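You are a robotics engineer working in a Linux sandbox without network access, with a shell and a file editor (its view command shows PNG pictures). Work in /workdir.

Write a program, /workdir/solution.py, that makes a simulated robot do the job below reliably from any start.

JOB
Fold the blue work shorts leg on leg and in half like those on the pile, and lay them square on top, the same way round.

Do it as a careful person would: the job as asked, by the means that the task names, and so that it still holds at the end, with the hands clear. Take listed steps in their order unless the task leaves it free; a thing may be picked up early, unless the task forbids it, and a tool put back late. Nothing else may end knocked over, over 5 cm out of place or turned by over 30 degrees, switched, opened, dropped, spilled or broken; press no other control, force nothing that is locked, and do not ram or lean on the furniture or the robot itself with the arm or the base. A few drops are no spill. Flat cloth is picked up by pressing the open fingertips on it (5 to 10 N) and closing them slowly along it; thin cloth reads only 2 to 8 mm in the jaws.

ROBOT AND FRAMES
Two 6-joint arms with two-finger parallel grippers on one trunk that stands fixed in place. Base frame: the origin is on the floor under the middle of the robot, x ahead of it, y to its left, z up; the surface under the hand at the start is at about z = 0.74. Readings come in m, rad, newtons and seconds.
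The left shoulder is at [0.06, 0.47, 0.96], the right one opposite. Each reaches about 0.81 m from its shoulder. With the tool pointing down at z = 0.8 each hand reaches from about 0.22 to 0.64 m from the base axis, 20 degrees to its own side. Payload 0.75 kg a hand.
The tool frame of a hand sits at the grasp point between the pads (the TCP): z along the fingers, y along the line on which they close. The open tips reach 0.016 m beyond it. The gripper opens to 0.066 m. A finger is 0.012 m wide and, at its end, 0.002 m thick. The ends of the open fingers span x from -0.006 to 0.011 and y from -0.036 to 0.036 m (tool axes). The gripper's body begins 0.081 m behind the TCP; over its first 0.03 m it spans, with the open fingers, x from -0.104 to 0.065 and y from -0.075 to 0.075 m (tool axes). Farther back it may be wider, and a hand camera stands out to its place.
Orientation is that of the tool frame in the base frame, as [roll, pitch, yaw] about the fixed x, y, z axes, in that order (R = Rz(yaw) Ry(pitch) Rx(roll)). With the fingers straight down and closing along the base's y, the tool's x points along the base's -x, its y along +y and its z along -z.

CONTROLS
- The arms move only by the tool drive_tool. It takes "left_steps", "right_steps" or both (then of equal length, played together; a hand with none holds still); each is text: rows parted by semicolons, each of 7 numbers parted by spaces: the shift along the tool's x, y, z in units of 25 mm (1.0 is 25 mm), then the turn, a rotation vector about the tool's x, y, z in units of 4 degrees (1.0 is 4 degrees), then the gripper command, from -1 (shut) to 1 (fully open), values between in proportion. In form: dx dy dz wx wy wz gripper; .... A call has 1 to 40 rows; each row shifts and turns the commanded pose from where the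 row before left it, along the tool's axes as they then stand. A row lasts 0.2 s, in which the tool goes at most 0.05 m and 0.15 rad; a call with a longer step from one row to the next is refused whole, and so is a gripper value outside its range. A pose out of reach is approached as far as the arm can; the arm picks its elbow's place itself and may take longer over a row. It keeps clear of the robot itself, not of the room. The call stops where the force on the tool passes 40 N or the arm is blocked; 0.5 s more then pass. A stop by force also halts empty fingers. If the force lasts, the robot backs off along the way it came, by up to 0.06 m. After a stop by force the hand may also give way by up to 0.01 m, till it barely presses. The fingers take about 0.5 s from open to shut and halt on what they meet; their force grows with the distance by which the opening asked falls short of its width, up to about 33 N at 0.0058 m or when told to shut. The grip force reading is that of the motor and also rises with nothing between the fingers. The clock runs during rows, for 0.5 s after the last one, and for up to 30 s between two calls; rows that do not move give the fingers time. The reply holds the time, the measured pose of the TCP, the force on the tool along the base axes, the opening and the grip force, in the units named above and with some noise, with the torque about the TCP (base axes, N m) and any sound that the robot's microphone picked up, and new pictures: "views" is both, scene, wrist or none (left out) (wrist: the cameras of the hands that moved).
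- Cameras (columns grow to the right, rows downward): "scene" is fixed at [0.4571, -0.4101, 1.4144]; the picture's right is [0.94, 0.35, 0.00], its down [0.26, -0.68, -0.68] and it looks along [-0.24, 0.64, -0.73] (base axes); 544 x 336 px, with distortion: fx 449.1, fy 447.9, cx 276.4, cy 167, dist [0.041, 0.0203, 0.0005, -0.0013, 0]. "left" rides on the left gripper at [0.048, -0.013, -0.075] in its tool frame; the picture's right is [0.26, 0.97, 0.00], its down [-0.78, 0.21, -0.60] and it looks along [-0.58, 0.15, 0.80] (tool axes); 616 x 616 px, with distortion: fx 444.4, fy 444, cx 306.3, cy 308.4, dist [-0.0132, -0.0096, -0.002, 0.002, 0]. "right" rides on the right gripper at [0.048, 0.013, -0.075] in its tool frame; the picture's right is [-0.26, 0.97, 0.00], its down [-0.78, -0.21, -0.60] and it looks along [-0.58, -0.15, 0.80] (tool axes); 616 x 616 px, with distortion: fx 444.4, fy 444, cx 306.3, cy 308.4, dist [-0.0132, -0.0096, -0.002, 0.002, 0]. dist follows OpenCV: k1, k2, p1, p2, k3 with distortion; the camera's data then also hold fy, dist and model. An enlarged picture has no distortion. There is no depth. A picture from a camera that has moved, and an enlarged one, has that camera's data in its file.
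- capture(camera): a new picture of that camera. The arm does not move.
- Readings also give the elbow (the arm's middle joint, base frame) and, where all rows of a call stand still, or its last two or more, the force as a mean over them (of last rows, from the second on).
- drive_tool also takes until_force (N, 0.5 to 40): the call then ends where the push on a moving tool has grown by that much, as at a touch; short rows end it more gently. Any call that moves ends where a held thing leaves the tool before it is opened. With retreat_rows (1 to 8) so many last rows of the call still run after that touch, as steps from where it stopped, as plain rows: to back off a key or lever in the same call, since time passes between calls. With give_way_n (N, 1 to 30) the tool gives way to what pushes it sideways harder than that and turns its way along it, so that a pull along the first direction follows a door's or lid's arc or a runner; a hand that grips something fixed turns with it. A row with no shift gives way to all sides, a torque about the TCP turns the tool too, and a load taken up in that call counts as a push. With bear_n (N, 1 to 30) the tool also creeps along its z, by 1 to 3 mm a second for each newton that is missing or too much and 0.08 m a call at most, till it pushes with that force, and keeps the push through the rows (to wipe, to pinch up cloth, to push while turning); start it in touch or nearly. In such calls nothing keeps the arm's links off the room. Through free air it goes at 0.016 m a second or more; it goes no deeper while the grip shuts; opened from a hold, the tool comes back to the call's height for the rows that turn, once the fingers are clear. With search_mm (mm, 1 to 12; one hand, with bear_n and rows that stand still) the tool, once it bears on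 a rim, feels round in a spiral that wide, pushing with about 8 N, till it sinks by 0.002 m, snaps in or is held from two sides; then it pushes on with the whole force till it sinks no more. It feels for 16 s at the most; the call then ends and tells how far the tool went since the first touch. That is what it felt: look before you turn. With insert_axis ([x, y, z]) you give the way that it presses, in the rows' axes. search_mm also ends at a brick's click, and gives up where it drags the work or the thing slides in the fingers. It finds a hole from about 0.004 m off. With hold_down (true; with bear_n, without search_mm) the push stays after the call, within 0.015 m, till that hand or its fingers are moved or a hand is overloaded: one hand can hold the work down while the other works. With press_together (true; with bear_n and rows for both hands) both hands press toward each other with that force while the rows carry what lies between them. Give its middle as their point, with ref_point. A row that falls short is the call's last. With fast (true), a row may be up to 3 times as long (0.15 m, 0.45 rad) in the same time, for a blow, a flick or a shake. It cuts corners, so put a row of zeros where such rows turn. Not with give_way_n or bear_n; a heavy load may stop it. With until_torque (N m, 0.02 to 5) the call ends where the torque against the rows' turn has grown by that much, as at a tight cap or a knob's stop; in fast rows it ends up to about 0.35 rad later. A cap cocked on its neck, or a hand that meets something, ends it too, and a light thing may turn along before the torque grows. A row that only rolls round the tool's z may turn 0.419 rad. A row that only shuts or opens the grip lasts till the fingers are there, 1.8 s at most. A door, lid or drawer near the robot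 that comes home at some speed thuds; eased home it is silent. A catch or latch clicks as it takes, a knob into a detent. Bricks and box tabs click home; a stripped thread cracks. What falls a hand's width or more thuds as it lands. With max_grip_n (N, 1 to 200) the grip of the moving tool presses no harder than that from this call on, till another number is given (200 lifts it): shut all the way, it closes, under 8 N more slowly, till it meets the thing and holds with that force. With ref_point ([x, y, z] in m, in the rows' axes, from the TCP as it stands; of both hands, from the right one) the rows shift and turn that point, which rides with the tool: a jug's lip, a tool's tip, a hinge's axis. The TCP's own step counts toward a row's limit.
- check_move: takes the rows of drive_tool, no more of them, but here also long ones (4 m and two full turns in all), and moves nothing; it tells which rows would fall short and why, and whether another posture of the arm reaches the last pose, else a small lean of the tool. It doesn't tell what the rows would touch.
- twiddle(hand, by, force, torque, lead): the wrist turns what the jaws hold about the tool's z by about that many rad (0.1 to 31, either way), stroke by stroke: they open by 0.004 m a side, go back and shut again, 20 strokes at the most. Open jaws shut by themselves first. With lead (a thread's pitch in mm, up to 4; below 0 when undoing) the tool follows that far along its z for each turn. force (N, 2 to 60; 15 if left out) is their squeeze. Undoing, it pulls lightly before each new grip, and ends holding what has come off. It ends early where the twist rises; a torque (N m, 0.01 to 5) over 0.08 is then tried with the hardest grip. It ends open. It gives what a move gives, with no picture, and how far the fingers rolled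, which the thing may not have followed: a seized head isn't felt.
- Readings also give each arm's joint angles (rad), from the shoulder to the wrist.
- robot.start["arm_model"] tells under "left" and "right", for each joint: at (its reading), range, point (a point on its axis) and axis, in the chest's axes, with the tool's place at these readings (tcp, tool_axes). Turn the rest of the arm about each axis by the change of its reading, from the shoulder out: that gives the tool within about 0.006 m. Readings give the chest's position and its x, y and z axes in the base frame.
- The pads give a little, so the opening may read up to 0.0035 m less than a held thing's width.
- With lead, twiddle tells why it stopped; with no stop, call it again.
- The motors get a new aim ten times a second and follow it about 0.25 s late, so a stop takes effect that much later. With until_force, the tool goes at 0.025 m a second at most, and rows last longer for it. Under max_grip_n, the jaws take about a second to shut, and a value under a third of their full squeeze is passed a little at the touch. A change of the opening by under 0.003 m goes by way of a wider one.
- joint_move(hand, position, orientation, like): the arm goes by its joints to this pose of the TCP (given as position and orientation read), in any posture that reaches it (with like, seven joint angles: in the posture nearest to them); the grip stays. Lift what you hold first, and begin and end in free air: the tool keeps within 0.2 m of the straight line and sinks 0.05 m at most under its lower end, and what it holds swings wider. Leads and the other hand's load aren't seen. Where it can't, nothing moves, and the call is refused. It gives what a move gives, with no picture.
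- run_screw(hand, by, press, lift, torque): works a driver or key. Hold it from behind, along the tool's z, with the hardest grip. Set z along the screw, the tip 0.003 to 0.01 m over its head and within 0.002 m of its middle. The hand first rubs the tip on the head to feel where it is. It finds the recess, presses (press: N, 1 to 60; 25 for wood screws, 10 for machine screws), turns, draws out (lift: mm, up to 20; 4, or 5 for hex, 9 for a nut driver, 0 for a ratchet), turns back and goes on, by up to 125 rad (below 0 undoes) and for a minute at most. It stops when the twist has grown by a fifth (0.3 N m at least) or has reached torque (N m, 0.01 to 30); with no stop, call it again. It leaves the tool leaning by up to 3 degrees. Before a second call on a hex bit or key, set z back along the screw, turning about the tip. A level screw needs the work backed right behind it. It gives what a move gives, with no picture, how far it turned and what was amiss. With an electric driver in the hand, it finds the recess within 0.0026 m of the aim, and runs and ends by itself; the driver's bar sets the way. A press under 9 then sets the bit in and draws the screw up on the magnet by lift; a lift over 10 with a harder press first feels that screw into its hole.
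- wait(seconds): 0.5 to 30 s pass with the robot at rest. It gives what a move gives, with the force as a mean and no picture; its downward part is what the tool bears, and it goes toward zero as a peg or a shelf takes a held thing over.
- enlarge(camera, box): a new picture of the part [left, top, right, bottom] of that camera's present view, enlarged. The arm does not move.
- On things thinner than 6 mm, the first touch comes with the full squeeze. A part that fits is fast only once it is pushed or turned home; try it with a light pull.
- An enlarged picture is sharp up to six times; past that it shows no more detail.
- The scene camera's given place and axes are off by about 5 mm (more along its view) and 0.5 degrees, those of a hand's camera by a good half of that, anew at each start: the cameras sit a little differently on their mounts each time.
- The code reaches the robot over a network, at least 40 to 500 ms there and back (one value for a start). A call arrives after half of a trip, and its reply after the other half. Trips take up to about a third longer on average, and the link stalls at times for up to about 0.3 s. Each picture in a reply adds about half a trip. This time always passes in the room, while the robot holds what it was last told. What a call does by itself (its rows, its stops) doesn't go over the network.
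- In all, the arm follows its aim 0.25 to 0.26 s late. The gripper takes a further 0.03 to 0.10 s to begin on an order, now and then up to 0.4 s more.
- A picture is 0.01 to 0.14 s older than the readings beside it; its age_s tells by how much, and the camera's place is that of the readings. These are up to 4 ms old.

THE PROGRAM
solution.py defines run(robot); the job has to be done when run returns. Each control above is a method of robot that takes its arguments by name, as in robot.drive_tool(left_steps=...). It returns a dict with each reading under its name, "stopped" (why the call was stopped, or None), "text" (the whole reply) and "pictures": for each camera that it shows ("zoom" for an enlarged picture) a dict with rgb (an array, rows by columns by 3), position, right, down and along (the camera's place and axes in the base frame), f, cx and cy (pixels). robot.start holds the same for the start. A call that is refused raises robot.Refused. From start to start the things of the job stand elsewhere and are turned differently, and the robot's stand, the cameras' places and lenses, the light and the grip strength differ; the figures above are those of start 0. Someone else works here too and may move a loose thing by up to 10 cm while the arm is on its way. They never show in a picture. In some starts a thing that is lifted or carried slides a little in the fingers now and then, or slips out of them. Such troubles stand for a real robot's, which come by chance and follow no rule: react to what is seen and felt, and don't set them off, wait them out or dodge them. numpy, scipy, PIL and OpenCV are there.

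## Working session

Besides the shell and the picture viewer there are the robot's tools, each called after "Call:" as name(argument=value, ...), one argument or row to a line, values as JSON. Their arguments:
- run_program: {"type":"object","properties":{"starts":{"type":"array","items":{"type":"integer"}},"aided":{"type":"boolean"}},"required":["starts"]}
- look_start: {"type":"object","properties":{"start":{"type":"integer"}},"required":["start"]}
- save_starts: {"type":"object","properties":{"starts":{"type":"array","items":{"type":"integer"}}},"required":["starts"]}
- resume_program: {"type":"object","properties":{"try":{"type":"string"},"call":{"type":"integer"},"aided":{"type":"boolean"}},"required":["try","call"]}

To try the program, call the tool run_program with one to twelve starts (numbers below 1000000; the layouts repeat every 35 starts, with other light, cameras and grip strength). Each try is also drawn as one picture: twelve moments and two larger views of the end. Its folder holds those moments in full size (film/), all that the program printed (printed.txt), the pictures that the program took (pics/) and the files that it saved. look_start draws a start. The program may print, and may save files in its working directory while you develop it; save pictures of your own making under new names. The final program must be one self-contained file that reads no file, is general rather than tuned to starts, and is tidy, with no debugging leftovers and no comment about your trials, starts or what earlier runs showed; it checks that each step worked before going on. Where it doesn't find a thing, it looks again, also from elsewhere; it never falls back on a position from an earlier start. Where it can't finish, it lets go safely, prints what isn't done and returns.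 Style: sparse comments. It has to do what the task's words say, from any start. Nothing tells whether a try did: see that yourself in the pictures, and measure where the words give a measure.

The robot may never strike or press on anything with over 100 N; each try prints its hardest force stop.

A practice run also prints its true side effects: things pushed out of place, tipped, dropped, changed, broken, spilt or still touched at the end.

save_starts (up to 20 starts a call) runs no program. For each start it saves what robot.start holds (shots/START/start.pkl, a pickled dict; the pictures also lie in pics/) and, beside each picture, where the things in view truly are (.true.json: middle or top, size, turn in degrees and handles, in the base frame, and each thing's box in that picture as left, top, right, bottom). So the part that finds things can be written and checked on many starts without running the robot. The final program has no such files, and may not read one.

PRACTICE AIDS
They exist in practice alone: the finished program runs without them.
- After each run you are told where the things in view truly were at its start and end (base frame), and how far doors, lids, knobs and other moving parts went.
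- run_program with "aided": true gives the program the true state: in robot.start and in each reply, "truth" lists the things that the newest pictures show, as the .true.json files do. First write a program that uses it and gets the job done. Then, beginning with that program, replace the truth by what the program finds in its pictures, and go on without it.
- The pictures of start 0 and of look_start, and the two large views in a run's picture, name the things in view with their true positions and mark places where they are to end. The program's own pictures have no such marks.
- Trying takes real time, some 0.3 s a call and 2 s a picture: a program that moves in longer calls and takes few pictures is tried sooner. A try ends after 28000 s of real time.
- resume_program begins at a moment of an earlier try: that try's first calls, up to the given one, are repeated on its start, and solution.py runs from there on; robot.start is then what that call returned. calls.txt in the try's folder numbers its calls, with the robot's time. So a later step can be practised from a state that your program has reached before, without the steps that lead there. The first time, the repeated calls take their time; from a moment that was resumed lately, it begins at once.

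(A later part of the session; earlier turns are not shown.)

Call:
run_program(
  starts=[21,10,4,9,20,11,27,26,31,24,6,7],
  aided=true,
)

```text
start 21: the program ran to its end; ended at 150 s after 51 calls; force stops 0; side effects: none; picture: runs/019_start21/film.png
truly, at the start (base frame, m): blue work shorts middle [0.418, -0.01, 0.743]
truly, at the end (base frame, m): blue work shorts middle [0.377, -0.557, 0.782]; folded work shorts middle [0.364, -0.574, 0.764], turned -73.0 degrees; folded work shorts middle [0.343, -0.57, 0.748], turned -76.0 degrees
Done: the shorts lie on the pile, 1.3 cm off and turned -2 degrees.

start 10: the program ran to its end; ended at 156 s after 52 calls; force stops 1, the hardest at 42 N; side effects: none; picture: runs/019_start10/film.png
truly, at the start (base frame, m): blue work shorts middle [0.418, -0.01, 0.743]
truly, at the end (base frame, m): blue work shorts middle [0.45, -0.547, 0.781]; folded work shorts middle [0.419, -0.563, 0.764], turned -78.0 degrees; folded work shorts middle [0.402, -0.56, 0.748], turned -80.0 degrees
Done: the shorts lie on the pile, 3.3 cm off and turned -5 degrees.

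start 4: the program ran to its end; ended at 147 s after 51 calls; force stops 0; side effects: none; picture: runs/019_start4/film.png
truly, at the start (base frame, m): blue work shorts middle [0.418, -0.01, 0.743]
truly, at the end (base frame, m): blue work shorts middle [0.385, -0.52, 0.782]; folded work shorts middle [0.38, -0.532, 0.764], turned -72.0 degrees; folded work shorts middle [0.359, -0.528, 0.748], turned -75.0 degrees
Done: the shorts lie on the pile, 1.2 cm off and turned -1 degrees.

start 9: the program ran to its end; ended at 143 s after 53 calls; force stops 0; side effects: none; picture: runs/019_start9/film.png
truly, at the start (base frame, m): blue work shorts middle [0.418, 0.09, 0.743]
truly, at the end (base frame, m): blue work shorts middle [0.374, -0.418, 0.782]; folded work shorts middle [0.342, -0.44, 0.764], turned -85.0 degrees; folded work shorts middle [0.324, -0.441, 0.748], turned -87.0 degrees
Done: the shorts lie on the pile, 2.5 cm off and turned -7 degrees.

start 20: the program ran to its end; ended at 158 s after 51 calls; force stops 0; side effects: none; picture: runs/019_start20/film.png
truly, at the start (base frame, m): blue work shorts middle [0.418, 0.09, 0.743]; folded work shorts middle [0.353, -0.455, 0.764], turned -92.0 degrees; folded work shorts middle [0.333, -0.454, 0.748], turned -95.0 degrees
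truly, at the end (base frame, m): blue work shorts middle [0.369, -0.443, 0.782]; folded work shorts middle [0.353, -0.455, 0.764], turned -92.0 degrees; folded work shorts middle [0.333, -0.454, 0.748], turned -95.0 degrees
Done: the shorts lie on the pile, 1.5 cm off and turned -6 degrees.

start 11: the program ran to its end; ended at 148 s after 53 calls; force stops 0; side effects: none; picture: runs/019_start11/film.png
truly, at the start (base frame, m): blue work shorts middle [0.418, -0.06, 0.743]; folded work shorts middle [0.35, -0.556, 0.764], turned -87.0 degrees; folded work shorts middle [0.33, -0.558, 0.748], turned -90.0 degrees
truly, at the end (base frame, m): blue work shorts middle [0.375, -0.541, 0.782]; folded work shorts middle [0.349, -0.556, 0.764], turned -87.0 degrees; folded work shorts middle [0.33, -0.558, 0.748], turned -90.0 degrees
Done: the shorts lie on the pile, 1.9 cm off and turned -7 degrees.

start 27: the program ran to its end; ended at 135 s after 50 calls; force stops 0; side effects: none; picture: runs/019_start27/film.png
truly, at the start (base frame, m): blue work shorts middle [0.468, -0.11, 0.743]
truly, at the end (base frame, m): blue work shorts middle [0.421, -0.655, 0.782]; folded work shorts middle [0.405, -0.664, 0.764], turned -88.0 degrees; folded work shorts middle [0.386, -0.667, 0.748], turned -91.0 degrees
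Done: the shorts lie on the pile, 1.7 cm off and turned -6 degrees.

start 26: the program ran to its end; ended at 141 s after 55 calls; force stops 0; side effects: none; picture: runs/019_start26/film.png
truly, at the start (base frame, m): blue work shorts middle [0.418, -0.11, 0.743]
truly, at the end (base frame, m): blue work shorts middle [0.43, -0.652, 0.779]; folded work shorts middle [0.384, -0.674, 0.764], turned -112.0 degrees; folded work shorts middle [0.379, -0.656, 0.748], turned -114.0 degrees
Not done: the shorts do not lie neat and square on the pile (4.7 cm off, turned -0 degrees)

start 31: the program ran to its end; ended at 131 s after 50 calls; force stops 0; side effects: none; picture: runs/019_start31/film.png
truly, at the start (base frame, m): blue work shorts middle [0.468, 0.04, 0.743]; folded work shorts middle [0.493, -0.474, 0.764], turned -95.0 degrees; folded work shorts middle [0.473, -0.468, 0.748], turned -97.0 degrees
truly, at the end (base frame, m): blue work shorts middle [0.513, -0.48, 0.782]; folded work shorts middle [0.493, -0.474, 0.764], turned -95.0 degrees; folded work shorts middle [0.473, -0.468, 0.748], turned -97.0 degrees
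Done: the shorts lie on the pile, 2.9 cm off and turned -7 degrees.

start 24: the program ran to its end; ended at 146 s after 52 calls; force stops 0; side effects: none; picture: runs/019_start24/film.png
truly, at the start (base frame, m): blue work shorts middle [0.418, 0.09, 0.743]; folded work shorts middle [0.441, -0.443, 0.764], turned -107.0 degrees; folded work shorts middle [0.432, -0.428, 0.748], turned -110.0 degrees
truly, at the end (base frame, m): blue work shorts middle [0.462, -0.454, 0.783]; folded work shorts middle [0.441, -0.443, 0.764], turned -107.0 degrees; folded work shorts middle [0.432, -0.428, 0.748], turned -110.0 degrees
Done: the shorts lie on the pile, 2.5 cm off and turned -8 degrees.

start 6: the program ran to its end; ended at 159 s after 53 calls; force stops 0; side effects: none; picture: runs/019_start6/film.png
truly, at the start (base frame, m): blue work shorts middle [0.418, 0.09, 0.743]
truly, at the end (base frame, m): blue work shorts middle [0.416, -0.446, 0.782]; folded work shorts middle [0.404, -0.454, 0.764], turned -93.0 degrees; folded work shorts middle [0.384, -0.45, 0.748], turned -96.0 degrees
Done: the shorts lie on the pile, 1.3 cm off and turned -4 degrees.

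start 7: the program ran to its end; ended at 128 s after 46 calls; force stops 0; side effects: none; picture: runs/019_start7/film.png
truly, at the start (base frame, m): blue work shorts middle [0.468, 0.04, 0.743]; folded work shorts middle [0.431, -0.457, 0.764], turned -88.0 degrees; folded work shorts middle [0.411, -0.459, 0.748], turned -91.0 degrees
truly, at the end (base frame, m): blue work shorts middle [0.475, 0.054, 0.75]
Not done: the shorts could not be picked up by the middle
```

```bash
cd /workdir; COLS=6 RES=0.0011 python3 dev/zoom.py 019 target; cp pics/m.png pics/a.png; COLS=6 RES=0.0012 python3 dev/zoom.py 019 strip; cp pics/m.png pics/b.png; for d in runs/019_start*; do echo $d $(head -1 $d/log.txt); grep -E "lifted|PLACED|FINAL|!!.*force" $d/log.txt | sed 's/array//g' | cut -c1-160; done
```

```text
runs/019_start10 {'ul': 0.13, 'ls': 1.02, 'rs': 0.96, 'tilt': 0.5, 'hv': -0.24, 'h': 0.06, 'taut': 0.0, 'along': 1, 'hem': 0.306}
   lifted {'right': 0.0026, 'left': 0.002}
   lifted {'right': 0.002}
PLACED {'left': (([ 0.128, -0.231]), ([0.125, 0.226]), 0.0018), 'right': (([-0.215, -0.29 ]), ([-0.215,  0.306]), 0.002)}
   !! stopped in row 2 (left hand): the force on the tool passed its limit at 42 N (the readings are from after the stop); the commanded pose is now the mea
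   lifted {'left': 0.0073, 'right': 0.0081}
FINAL [ 0.032 -0.004] -5.4 0.68 [641.75   4.75   0.  ]
runs/019_start11 {'ul': 0.13, 'ls': 1.02, 'rs': 0.96, 'tilt': 0.5, 'hv': -0.25, 'h': 0.06, 'taut': 0.0, 'along': 1, 'hem': 0.306}
   lifted {'right': 0.0024, 'left': 0.0022}
   lifted {'right': 0.0017}
PLACED {'left': (([ 0.129, -0.226]), ([0.125, 0.226]), 0.0019), 'right': (([-0.213, -0.291]), ([-0.215,  0.306]), 0.0017)}
   lifted {'left': 0.0067, 'right': 0.0067}
FINAL [ 0.018 -0.004] -6.8 0.6 [646.25   3.     3.25]
runs/019_start20 {'ul': 0.12, 'ls': 1.02, 'rs': 0.96, 'tilt': 0.5, 'hv': -0.25, 'h': 0.06, 'taut': 0.0, 'along': 0, 'hem': 0.306}
   lifted {'right': 0.0023, 'left': 0.0019}
   lifted {'right': 0.0017}
PLACED {'left': (([ 0.112, -0.215]), ([0.109, 0.22 ]), 0.0021), 'right': (([-0.217, -0.288]), ([-0.215,  0.306]), 0.0013)}
   lifted {'left': 0.007, 'right': 0.0078}
FINAL [ 0.015 -0.001] -5.6 0.8 [662.75   0.     2.  ]
runs/019_start21 {'ul': 0.12, 'ls': 1.02, 'rs': 0.96, 'tilt': 0.5, 'hv': -0.24, 'h': 0.06, 'taut': 0.0, 'along': 0, 'hem': 0.306}
   lifted {'right': 0.0023, 'left': 0.0021}
   lifted {'right': 0.0028}
PLACED {'left': (([ 0.112, -0.218]), ([0.109, 0.22 ]), 0.002), 'right': (([-0.217, -0.289]), ([-0.215,  0.306]), 0.0028)}
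   lifted {'left': 0.0073, 'right': 0.0062}
FINAL [ 0.013 -0.002] -1.7 0.66 [657.5    1.25   0.75]
runs/019_start24 {'ul': 0.13, 'ls': 1.02, 'rs': 0.96, 'tilt': 0.5, 'hv': -0.24, 'h': 0.06, 'taut': 0.0, 'along': 1, 'hem': 0.306}
   lifted {'right': 0.0023, 'left': 0.0017}
   lifted {'right': 0.0015}
PLACED {'left': (([ 0.132, -0.226]), ([0.125, 0.226]), 0.0016), 'right': (([-0.217, -0.291]), ([-0.215,  0.306]), 0.0016)}
   lifted {'left': 0.0064, 'right': 0.007}
FINAL [ 0.02  -0.016] -8.3 0.8 [620.25   5.5    0.  ]
runs/019_start26 {'ul': 0.13, 'ls': 1.02, 'rs': 0.96, 'tilt': 0.5, 'hv': -0.25, 'h': 0.085, 'taut': 0.0, 'along': 1, 'hem': 0.306}
   lifted {'right': 0.0028, 'left': 0.0052}
   lifted {'right': 0.0016}
PLACED {'left': (([ 0.125, -0.235]), ([0.125, 0.226]), 0.0029), 'right': (([-0.212, -0.288]), ([-0.215,  0.306]), 0.0016)}
   lifted {'left': 0.0087, 'right': 0.0086}
FINAL [0.036 0.029] -0.1 0.7000000000000001 [641.    9.5  37.5]
runs/019_start27 {'ul': 0.12, 'ls': 1.02, 'rs': 0.96, 'tilt': 0.5, 'hv': -0.25, 'h': 0.085, 'taut': 0.0, 'along': 0, 'hem': 0.306}
   lifted {'right': 0.0024, 'left': 0.0022}
   lifted {'right': 0.0021}
PLACED {'left': (([ 0.116, -0.222]), ([0.109, 0.22 ]), 0.0024), 'right': (([-0.219, -0.29 ]), ([-0.215,  0.306]), 0.0023)}
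   lifted {'left': 0.0122, 'right': 0.0072}
FINAL [ 0.014 -0.01 ] -6.1 0.8200000000000001 [650.25   0.25   0.25]
runs/019_start31 {'ul': 0.12, 'ls': 1.02, 'rs': 0.96, 'tilt': 0.5, 'hv': -0.24, 'h': 0.06, 'taut': 0.0, 'along': 0, 'hem': 0.306}
   lifted {'right': 0.0027, 'left': 0.0028}
   lifted {'right': 0.0021}
PLACED {'left': (([ 0.114, -0.218]), ([0.109, 0.22 ]), 0.0031), 'right': (([-0.216, -0.288]), ([-0.215,  0.306]), 0.0021)}
   lifted {'left': 0.0083, 'right': 0.0044}
FINAL [ 0.015 -0.025] -6.8 0.88 [626.     1.25   4.  ]
runs/019_start4 {'ul': 0.12, 'ls': 1.02, 'rs': 0.96, 'tilt': 0.5, 'hv': -0.24, 'h': 0.085, 'taut': 0.0, 'along': 0, 'hem': 0.306}
   lifted {'right': 0.0024, 'left': 0.0021}
   lifted {'right': 0.0014}
PLACED {'left': (([ 0.115, -0.218]), ([0.109, 0.22 ]), 0.0021), 'right': (([-0.215, -0.287]), ([-0.215,  0.306]), 0.0014)}
   lifted {'left': 0.0076, 'right': 0.0073}
FINAL [ 0.007 -0.01 ] -0.7 0.8200000000000001 [649.5   0.5   2. ]
runs/019_start6 {'ul': 0.12, 'ls': 1.02, 'rs': 0.96, 'tilt': 0.5, 'hv': -0.24, 'h': 0.085, 'taut': 0.0, 'along': 0, 'hem': 0.306}
   lifted {'right': 0.0022, 'left': 0.002}
   lifted {'right': 0.0024}
PLACED {'left': (([ 0.113, -0.217]), ([0.109, 0.22 ]), 0.0018), 'right': (([-0.215, -0.288]), ([-0.215,  0.306]), 0.002)}
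   lifted {'left': 0.0083, 'right': 0.0048}
FINAL [ 0.013 -0.003] -3.8 0.86 [654.     2.5    7.25]
runs/019_start7 {'ul': 0.13, 'ls': 1.02, 'rs': 0.96, 'tilt': 0.5, 'hv': -0.24, 'h': 0.085, 'taut': 0.0, 'along': 1, 'hem': 0.306}
   lifted {'right': 0.0025, 'left': 0.0035}
   lifted {'right': 0.0017}
PLACED {'left': (([ 0.13 , -0.223]), ([0.125, 0.226]), 0.0016), 'right': (([-0.218, -0.287]), ([-0.215,  0.306]), 0.0017)}
   lifted {'left': 0.0033, 'right': 0.007}
runs/019_start9 {'ul': 0.13, 'ls': 1.02, 'rs': 0.96, 'tilt': 0.5, 'hv': -0.24, 'h': 0.085, 'taut': 0.0, 'along': 1, 'hem': 0.306}
   lifted {'right': 0.002, 'left': 0.0021}
   lifted {'right': 0.0014}
PLACED {'left': (([ 0.129, -0.226]), ([0.125, 0.226]), 0.002), 'right': (([-0.215, -0.288]), ([-0.215,  0.306]), 0.0013)}
   lifted {'left': 0.0076, 'right': 0.0077}
FINAL [0.024 0.006] -6.8 0.58 [677.25   1.5    0.5 ]
```

View /workdir/pics/a.png

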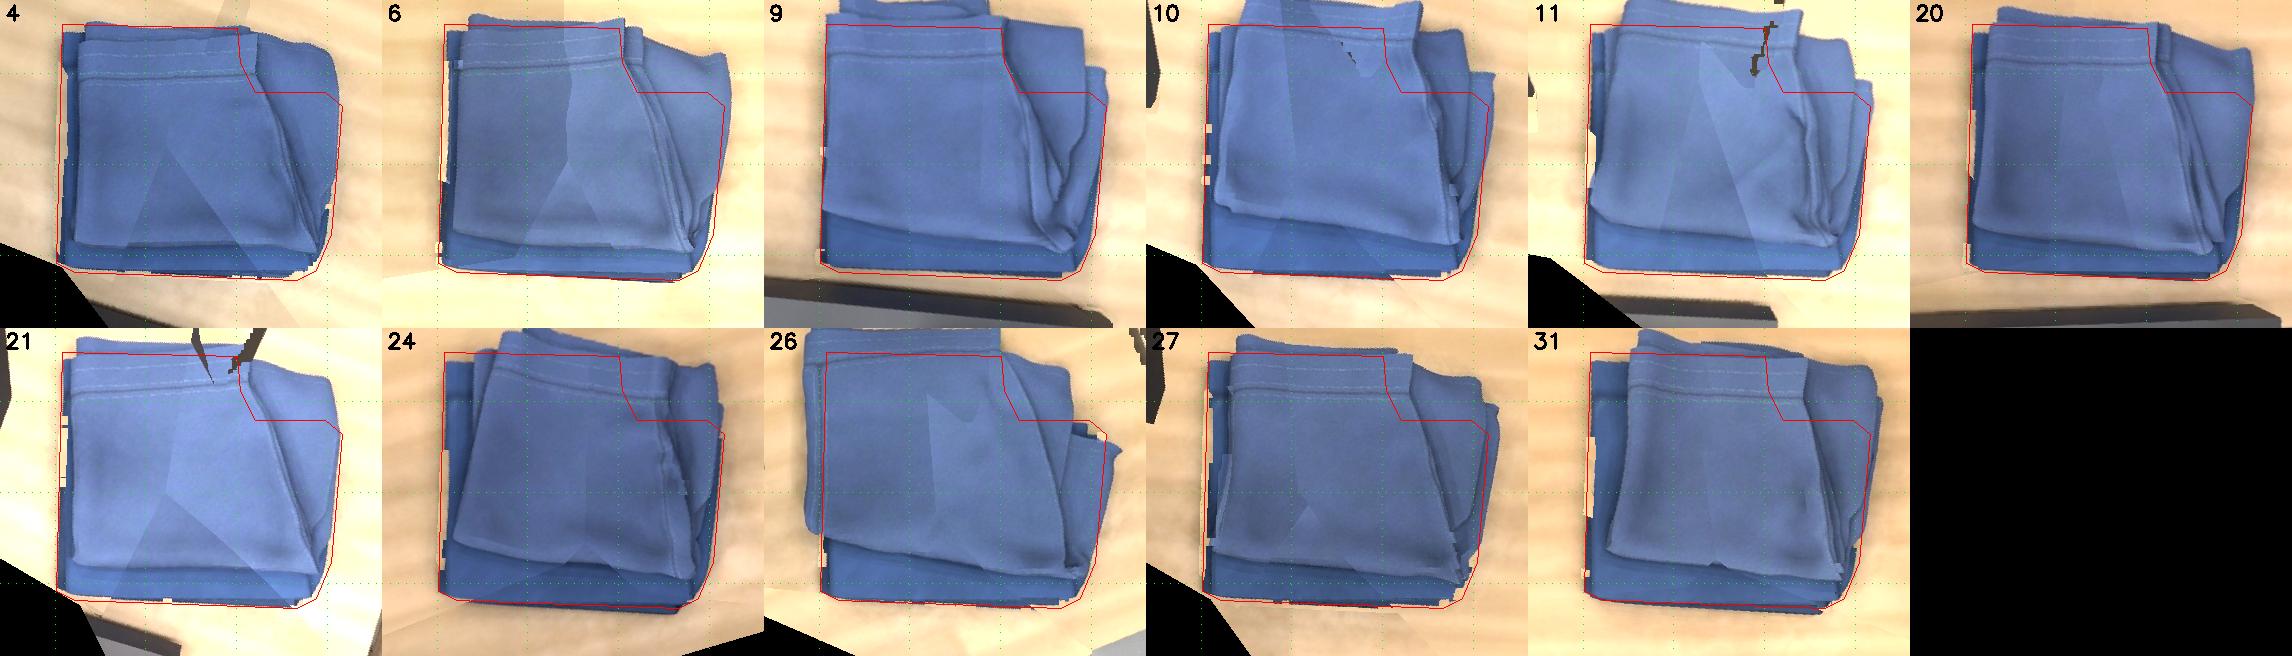

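View /workdir/pics/b.png

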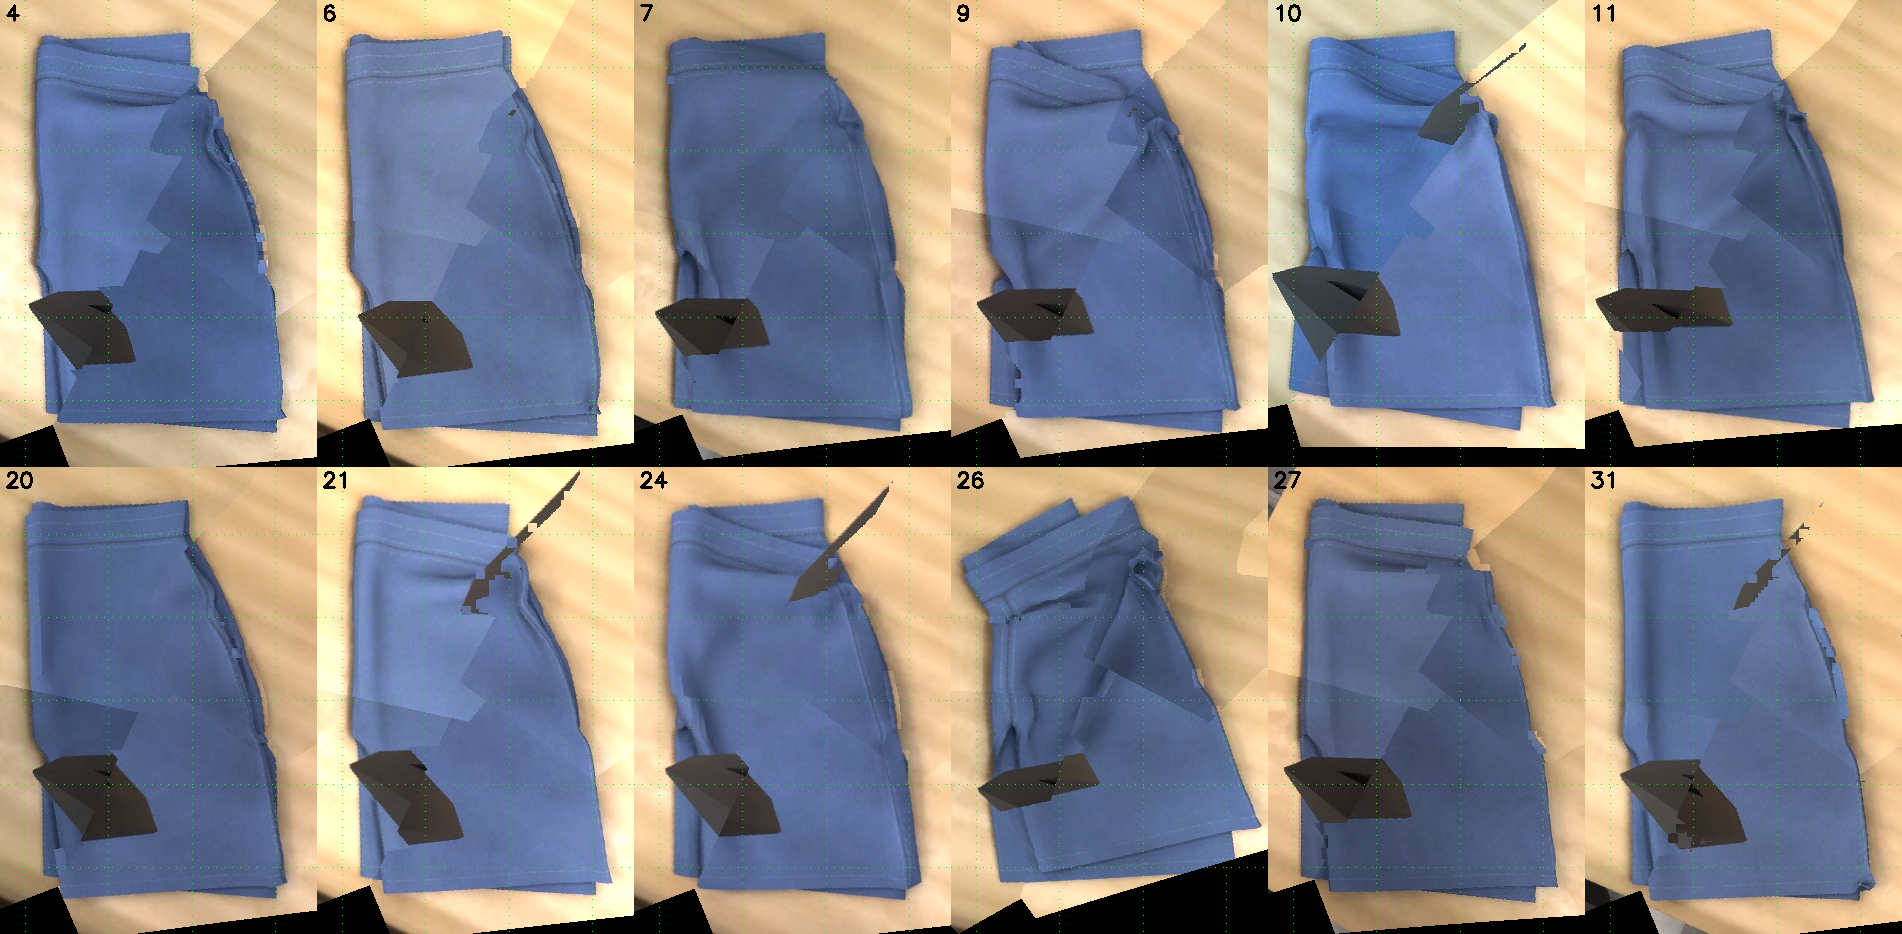

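```bash
cd /workdir; sed -n '/PLACED/,$p' runs/019_start7/log.txt | cut -c1-170 | head -60; echo; sed -n '/LOCATE 13/,$p' runs/019_start10/log.txt | cut -c1-190
```

```text
PLACED {'left': (array([ 0.13 , -0.223]), array([0.125, 0.226]), 0.0016), 'right': (array([-0.218, -0.287]), array([-0.215,  0.306]), 0.0017)}
#23 [60.3] release r p=[ 0.326 -0.155  0.762] e=[-2.  7.  4.] tilt=29 F=[-0.4, -0.1, 2.3] w=0.05
#24 [61.7] release r p=[ 0.299 -0.171  0.817] e=[ -8.  -0. -11.] tilt=29 F=[-0.1, 0.2, -4.1] w=0.05
#25 [62.9] release l p=[0.624 0.036 0.758] e=[-1.  5.  2.] tilt=40 F=[-1.7, 2.3, 1.3] w=0.0295
#26 [64.3] release l p=[0.618 0.038 0.799] e=[ -7.   6. -28.] tilt=38 F=[8.2, -6.3, -2.8] w=0.0295
#27 [69.3] outlook l p=[0.373 0.253 1.062] e=[ 1.  2. -8.] tilt=13 F=[8.3, -5.5, 3.3] w=0.0655
#27 [69.3] outlook r p=[ 0.368 -0.138  1.073] e=[-4.  1.  3.] tilt=7 F=[-7.6, -9.4, -6.3] w=0.0657
#28 [71.9] outlook l p=[0.491 0.231 1.031] e=[-5.  5.  1.] tilt=10 F=[-8.6, 3.7, -4.4] w=0.0655
#28 [71.9] outlook r p=[ 0.49  -0.061  1.04 ] e=[-6.  3. 10.] tilt=27 F=[1.9, 1.3, 2.8] w=0.0657
LOCATE 13 [0.41  0.181 0.428] 1.3 [1076.5    10.75    0.  ]
GRIP left [0.434 0.148 0.74 ] 0.337 skew 0 tilt 17 force 15
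GRIP right [ 0.516 -0.034  0.74 ] 0.069 skew -0.3 tilt 26 force 15
#29 [76.3] approach l p=[0.434 0.142 0.859] e=[-4.  4. -4.] tilt=17 F=[4.5, -2.9, 0.2] w=0.0655
#29 [76.3] approach r p=[ 0.512 -0.023  0.867] e=[-4.  1.  2.] tilt=27 F=[-11.3, -8.0, -0.3] w=0.0657
APPROACH 0.25 37.0
#30 [77.6] approach l p=[0.437 0.139 0.785] e=[-1.  0.  7.] tilt=18 F=[1.8, -0.7, 1.8] w=0.0655
#30 [77.6] approach r p=[ 0.512 -0.022  0.782] e=[-3.  2.  2.] tilt=26 F=[-9.8, -7.8, 2.2] w=0.0657
#31 [79.3] pinch l p=[0.44  0.137 0.746] e=[ 8. -6. 21.] tilt=20 F=[1.1, 0.9, 20.9] w=0.0654
#31 [79.3] pinch r p=[ 0.516 -0.017  0.746] e=[ 7. 12. 27.] tilt=28 F=[6.5, 2.6, 19.6] w=0.0658
   pressed {'left': ([2.0, -1.0, 3.0], 20.9), 'right': ([1.0, 7.0, 1.0], 19.6)}
#32 [89.2] pinch l p=[0.439 0.138 0.746] e=[ 6. -4. 16.] tilt=19 F=[-0.7, -1.0, 10.4] w=0.0066
#32 [89.2] pinch r p=[ 0.516 -0.016  0.746] e=[ 6. 13. 22.] tilt=28 F=[6.2, 5.9, 12.9] w=0.0082
   closed {'left': ([1.0, -0.0, 3.0], 10.4, 0.0066), 'right': ([1.0, 8.0, 1.0], 12.9, 0.0082)}
#33 [91.6] pinch l p=[0.43  0.144 0.794] e=[ -8.   6. -14.] tilt=16 F=[0.8, -2.6, -5.7] w=0.0033
#33 [91.6] pinch r p=[ 0.503 -0.02   0.784] e=[-12.   4. -26.] tilt=25 F=[-0.8, 2.2, -4.0] w=0.007
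   lifted {'left': 0.0033, 'right': 0.007}
#34 [95.4] spread l p=[0.439 0.139 0.746] e=[ 3. -1. 11.] tilt=19 F=[1.4, -3.1, 8.0] w=0.0648
#34 [95.4] spread r p=[ 0.516 -0.019  0.746] e=[ 3.  8. 13.] tilt=27 F=[-3.8, -1.0, 6.4] w=0.0655
#35 [97.2] spread l p=[0.429 0.147 0.798] e=[ -9.   8. -16.] tilt=16 F=[0.1, 0.0, -3.5] w=0.0655
#35 [97.2] spread r p=[ 0.507 -0.026  0.788] e=[ -8.  -2. -27.] tilt=25 F=[0.0, -0.3, -4.0] w=0.0657
#36 [99.8] outlook l p=[0.365 0.244 1.058] e=[ -4.   4. -12.] tilt=14 F=[-0.5, 0.4, -4.8] w=0.0655
#36 [99.8] outlook r p=[ 0.37  -0.148  1.053] e=[  2.   1. -17.] tilt=13 F=[0.6, -0.7, -4.3] w=0.0657
#37 [102.4] outlook l p=[0.488 0.22  1.033] e=[-6.  4.  3.] tilt=10 F=[-10.2, 4.6, -4.7] w=0.0655
#37 [102.4] outlook r p=[ 0.492 -0.073  1.037] e=[-2.  2.  7.] tilt=24 F=[2.0, 2.1, 3.3] w=0.0657
LOCATE 13 [0.436 0.201 0.423] 1.26 [982.    49.75   0.  ]
GRIP left [0.459 0.167 0.74 ] 0.366 skew 0 tilt 17 force 15
GRIP right [ 0.541 -0.015  0.74 ] -0.049 skew 0.3 tilt 45 force 15
#38 [107.2] approach l p=[0.462 0.161 0.86 ] e=[-2.  3. -3.] tilt=17 F=[5.3, -2.7, 0.9] w=0.0655
#38 [107.2] approach r p=[ 0.538 -0.005  0.87 ] e=[-3.  2.  2.] tilt=45 F=[-13.5, -7.4, -0.9] w=0.0657
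APPROACH 26.000000000000004 27.25
#39 [110.4] outlook l p=[0.388 0.26  1.057] e=[ -2.   1. -13.] tilt=14 F=[0.8, -0.2, -2.0] w=0.0655
#39 [110.4] outlook r p=[ 0.39  -0.129  1.065] e=[ 0.  1. -5.] tilt=3 F=[-4.5, -5.0, -5.2] w=0.0657
#40 [113.0] outlook l p=[0.51  0.238 1.032] e=[-5.  4.  2.] tilt=9 F=[-11.6, 4.9, -5.1] w=0.0655
#40 [113.0] outlook r p=[ 0.513 -0.053  1.037] e=[-2.  3.  7.] tilt=29 F=[0.0, 0.7, 1.8] w=0.0657
LOCATE 13 [0.441 0.204 0.416] 1.24 [1044.    58.5    0. ]
GRIP left [0.464 0.17  0.74 ] 0.374 skew 0 tilt 17 force 15
GRIP right [ 0.545 -0.013  0.74 ] -0.071 skew 0.3 tilt 46 force 15
#41 [117.9] approach l p=[0.468 0.166 0.866] e=[-0.  5.  2.] tilt=17 F=[1.8, -1.7, 2.4] w=0.0655
#41 [117.9] approach r p=[ 0.542 -0.002  0.869] e=[-2.  3.  1.] tilt=46 F=[-13.3, -7.7, 0.0] w=0.0657
APPROACH 31.750000000000004 28.5
#42 [121.0] outlook l p=[0.388 0.265 1.057] e=[ -2.   3. -13.] tilt=14 F=[-0.8, -0.5, -3.6] w=0.0655
#42 [121.0] outlook r p=[ 0.391 -0.126  1.065] e=[ 1.  2. -5.] tilt=3 F=[-4.6, -3.9, -6.0] w=0.0657
#43 [123.5] outlook l p=[0.509 0.242 1.031] e=[-6.  5.  1.] tilt=9 F=[-10.2, 4.6, -4.1] w=0.0655
#43 [123.5] outlook r p=[ 0.513 -0.053  1.037] e=[-2.  0.  7.] tilt=31 F=[2.0, 1.6, 2.3] w=0.0657
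LOCATE 13 [0.441 0.206 0.43 ] 1.24 [1039.75   62.      0.  ]
NOT DONE GiveUp('the shorts could not be picked up by the middle')
#44 [125.4] release l p=[0.51  0.241 1.031] e=[-5.  5.  1.] tilt=9 F=[-11.1, 5.1, -5.1] w=0.0495
#44 [125.4] release r p=[ 0.513 -0.053  1.033] e=[-2.  0.  3.] tilt=31 F=[2.4, 2.6, 3.4] w=0.0501
#45 [126.7] release l p=[0.511 0.242 1.057] e=[-4.  5. -3.] tilt=9 F=[-2.7, 0.2, -0.8] w=0.0495
#45 [126.7] release r p=[ 0.513 -0.053  1.06 ] e=[-2. -0.  0.] tilt=32 F=[-10.6, -6.7, -5.7] w=0.0501

LOCATE 13 [0.397 0.164 0.551] 1.36 [1049.75   27.      9.25]
GRIP left [0.425 0.134 0.74 ] 0.327 skew 0 tilt 17 force 15
GRIP right [ 0.53  -0.036  0.74 ] -0.016 skew 0.3 tilt 38 force 15
#29 [82.8] approach l p=[0.432 0.129 0.865] e=[2. 4. 1.] tilt=17 F=[3.1, -3.4, 1.4] w=0.0659
#29 [82.8] approach r p=[ 0.523 -0.023  0.869] e=[-5.  5.  2.] tilt=39 F=[-11.0, -7.2, -0.9] w=0.0656
APPROACH 0.0 25.250000000000004
#30 [84.5] approach l p=[0.434 0.127 0.788] e=[ 4.  1. 10.] tilt=18 F=[1.3, -1.6, 2.2] w=0.0659
#30 [84.5] approach r p=[ 0.523 -0.025  0.787] e=[-5.  2.  5.] tilt=38 F=[-9.4, -6.2, 1.6] w=0.0656
   !! right hand out of reach, approached as far as the arm can: row 4 (row 4: joint 2 at its end (1 is at the shoulder); short by 0.007 m and 0.0 rad)
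#31 [86.1] pinch l p=[0.431 0.126 0.745] e=[ 7. -5. 20.] tilt=19 F=[0.8, 0.4, 18.9] w=0.0658
#31 [86.1] pinch r p=[ 0.527 -0.027  0.743] e=[ 5.  6. 24.] tilt=39 F=[7.8, 1.5, 13.7] w=0.0657
   !! right hand out of reach, approached as far as the arm can: row 1 (row 1: joint 2 at its end (1 is at the shoulder); short by 0.011 m and 0.017 rad)
#32 [87.1] pinch l p=[0.431 0.125 0.745] e=[ 7. -6. 20.] tilt=20 F=[-2.4, 4.7, 30.7] w=0.0658
#32 [87.1] pinch r p=[ 0.527 -0.027  0.744] e=[ 6.  6. 24.] tilt=39 F=[6.2, 3.0, 17.9] w=0.0661
   !! right hand out of reach, approached as far as the arm can: row 1 (row 1: joint 2 at its end (1 is at the shoulder); short by 0.02 m and 0.035 rad)
   !! stops so far: 1, the hardest at 42 N
   !! stopped in row 2 (left hand): the force on the tool passed its limit at 42 N (the readings are from after the stop); the commanded pose is now the mea
#33 [88.3] pinch l p=[0.432 0.125 0.746] e=[ 8. -6. 20.] tilt=20 F=[0.0, 0.2, 6.6] w=0.0658
#33 [88.3] pinch r p=[ 0.527 -0.026  0.745] e=[ 5.  7. 26.] tilt=40 F=[-8.9, -5.8, 1.9] w=0.0654
   !! stops so far: 1, the hardest at 42 N
#34 [89.5] pinch l p=[0.432 0.125 0.746] e=[ 6. -4. 16.] tilt=19 F=[-4.5, 3.5, 11.6] w=0.0658
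#34 [89.5] pinch r p=[ 0.527 -0.027  0.744] e=[ 4.  5. 19.] tilt=39 F=[-11.3, -6.4, 9.9] w=0.0655
   pressed {'left': ([1.0, -0.0, 2.0], 11.6), 'right': ([-0.0, 1.0, -3.0], 9.9)}
   !! stops so far: 1, the hardest at 42 N
#35 [97.8] pinch l p=[0.433 0.123 0.746] e=[ 8. -8. 19.] tilt=20 F=[-2.2, 1.0, 14.0] w=0.0091
#35 [97.8] pinch r p=[ 0.529 -0.025  0.744] e=[ 7.  7. 24.] tilt=39 F=[-3.6, -0.6, 10.4] w=0.0084
   closed {'left': ([2.0, -3.0, 3.0], 14.0, 0.0091), 'right': ([1.0, 2.0, -3.0], 10.4, 0.0084)}
   !! stops so far: 1, the hardest at 42 N
#36 [99.8] pinch l p=[0.426 0.128 0.794] e=[ -4.   3. -14.] tilt=16 F=[-0.2, -1.6, -5.2] w=0.0073
#36 [99.8] pinch r p=[ 0.52  -0.026  0.792] e=[ -8.   1. -20.] tilt=38 F=[9.7, 10.0, -3.8] w=0.0081
   lifted {'left': 0.0073, 'right': 0.0081}
LAY AT [ 0.37 -0.1   0.6 ] pile [ 0.422 -0.561  0.213]
   !! stops so far: 1, the hardest at 42 N
#37 [106.3] hang_and_lay l p=[0.608 0.016 0.99 ] e=[-6. -3. -0.] tilt=48 F=[-9.3, 6.0, -4.0] w=0.0071
#37 [106.3] hang_and_lay r p=[ 0.717 -0.135  0.993] e=[-10.  12.   3.] tilt=78 F=[-14.1, 1.1, -0.5] w=0.0075
   !! stops so far: 1, the hardest at 42 N
#38 [111.1] hang_and_lay l p=[ 0.419 -0.116  0.771] e=[3. 1. 7.] tilt=30 F=[-3.1, 6.2, 2.5] w=0.0072
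#38 [111.1] hang_and_lay r p=[ 0.52  -0.272  0.757] e=[-8. 10. -7.] tilt=39 F=[7.6, 5.7, -1.9] w=0.0075
   !! stops so far: 1, the hardest at 42 N
#39 [117.1] release l p=[ 0.417 -0.117  0.768] e=[1. 0. 4.] tilt=29 F=[-1.0, 1.7, 1.6] w=0.0304
   !! stops so far: 1, the hardest at 42 N
#40 [118.8] release l p=[ 0.413 -0.109  0.805] e=[ -3.   8. -29.] tilt=27 F=[-1.2, 0.9, -3.7] w=0.0304
   !! stops so far: 1, the hardest at 42 N
#41 [122.5] watch l p=[0.393 0.045 1.067] e=[ -3.  -3. -19.] tilt=15 F=[-1.0, 1.7, -4.9] w=0.0661
SEEN [ 0.365 -0.104  0.786] 0.44 uv [-0.011 -0.234] 0.0072
TOW [ 0.523 -0.277] [ 0.521 -0.399] expect [ 0.343 -0.236  0.712] target [ 0.277 -0.423  0.213]
   !! stops so far: 1, the hardest at 42 N
#42 [125.0] watch l p=[0.351 0.004 1.081] e=[ -0.  -0. -15.] tilt=22 F=[6.4, -10.9, 5.3] w=0.0661
#42 [125.0] watch r p=[ 0.517 -0.393  0.79 ] e=[ -4.   6. -10.] tilt=39 F=[6.7, 0.4, -3.6] w=0.0071
SEEN [ 0.349 -0.233  0.861] 0.38 uv [-0.012 -0.232] 0.0071
TOW [ 0.517 -0.393] [ 0.496 -0.515] expect [ 0.321 -0.349  0.697] target [ 0.277 -0.423  0.213]
   !! stops so far: 1, the hardest at 42 N
#43 [127.8] watch l p=[ 0.316 -0.035  1.089] e=[ -1.  -1. -15.] tilt=28 F=[4.4, -6.9, 3.4] w=0.0661
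#43 [127.8] watch r p=[ 0.495 -0.507  0.791] e=[-1.  9. -9.] tilt=39 F=[7.3, -0.3, -1.5] w=0.0072
SEEN [ 0.32  -0.354  0.813] 0.34 uv [ 0.009 -0.233] 0.0072
TOW [ 0.495 -0.507] [ 0.446 -0.611] expect [ 0.293 -0.425  0.571] target [ 0.277 -0.423  0.213]
   !! stops so far: 1, the hardest at 42 N
#44 [131.3] watch l p=[ 0.285 -0.063  1.108] e=[-3.  3. -2.] tilt=32 F=[-2.7, 7.3, -4.3] w=0.0661
#44 [131.3] watch r p=[ 0.447 -0.6    0.789] e=[  0.  12. -11.] tilt=40 F=[9.1, -2.3, -2.2] w=0.0076
SEEN [ 0.323 -0.398  0.556] 0.48 uv [-0.002 -0.237] 0.0076
TOW [ 0.447 -0.6  ] [ 0.355 -0.651] expect [ 0.27  -0.425  0.244] target [ 0.277 -0.423  0.213]
   !! stops so far: 1, the hardest at 42 N
#45 [134.7] watch l p=[ 0.261 -0.088  1.112] e=[-2.  2.  1.] tilt=34 F=[-3.1, 10.2, -5.2] w=0.0661
#45 [134.7] watch r p=[ 0.356 -0.643  0.791] e=[ 1.  9. -9.] tilt=40 F=[7.5, -2.8, -1.9] w=0.0075
SEEN [ 0.316 -0.385  0.187] 0.3 uv [-0.009 -0.26 ] 0.0075
   !! stops so far: 1, the hardest at 42 N
#46 [136.0] tow r p=[ 0.357 -0.643  0.787] e=[ 2.  8. -5.] tilt=40 F=[4.6, -1.9, 2.7] w=0.0076
   !! stops so far: 1, the hardest at 42 N
#47 [142.8] release r p=[ 0.357 -0.643  0.787] e=[ 3.  8. -5.] tilt=40 F=[0.3, 0.5, 0.6] w=0.0305
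   !! stops so far: 1, the hardest at 42 N
#48 [144.4] release r p=[ 0.35  -0.645  0.848] e=[ -4.   7. -14.] tilt=40 F=[0.5, 0.6, -3.4] w=0.0305
   !! stops so far: 1, the hardest at 42 N
#49 [146.8] inspect l p=[0.351 0.195 1.042] e=[ 1. -5. -8.] tilt=0 F=[6.8, -5.3, 1.7] w=0.0661
   !! stops so far: 1, the hardest at 42 N
#50 [151.2] look_down r p=[ 0.311 -0.567  1.109] e=[-6. -2. -1.] tilt=14 F=[-4.6, 2.6, -4.3] w=0.0663
   !! stops so far: 1, the hardest at 42 N
#51 [153.2] look_down r p=[ 0.354 -0.45   1.115] e=[-8. -3.  3.] tilt=9 F=[-6.6, -1.2, -4.0] w=0.0663
   !! stops so far: 1, the hardest at 42 N
#52 [155.4] look_down r p=[ 0.4   -0.628  1.111] e=[-6.  0. -1.] tilt=10 F=[-5.4, 3.7, -4.9] w=0.0663
FINAL [ 0.032 -0.004] -5.4 0.68 [641.75   4.75   0.  ]
```

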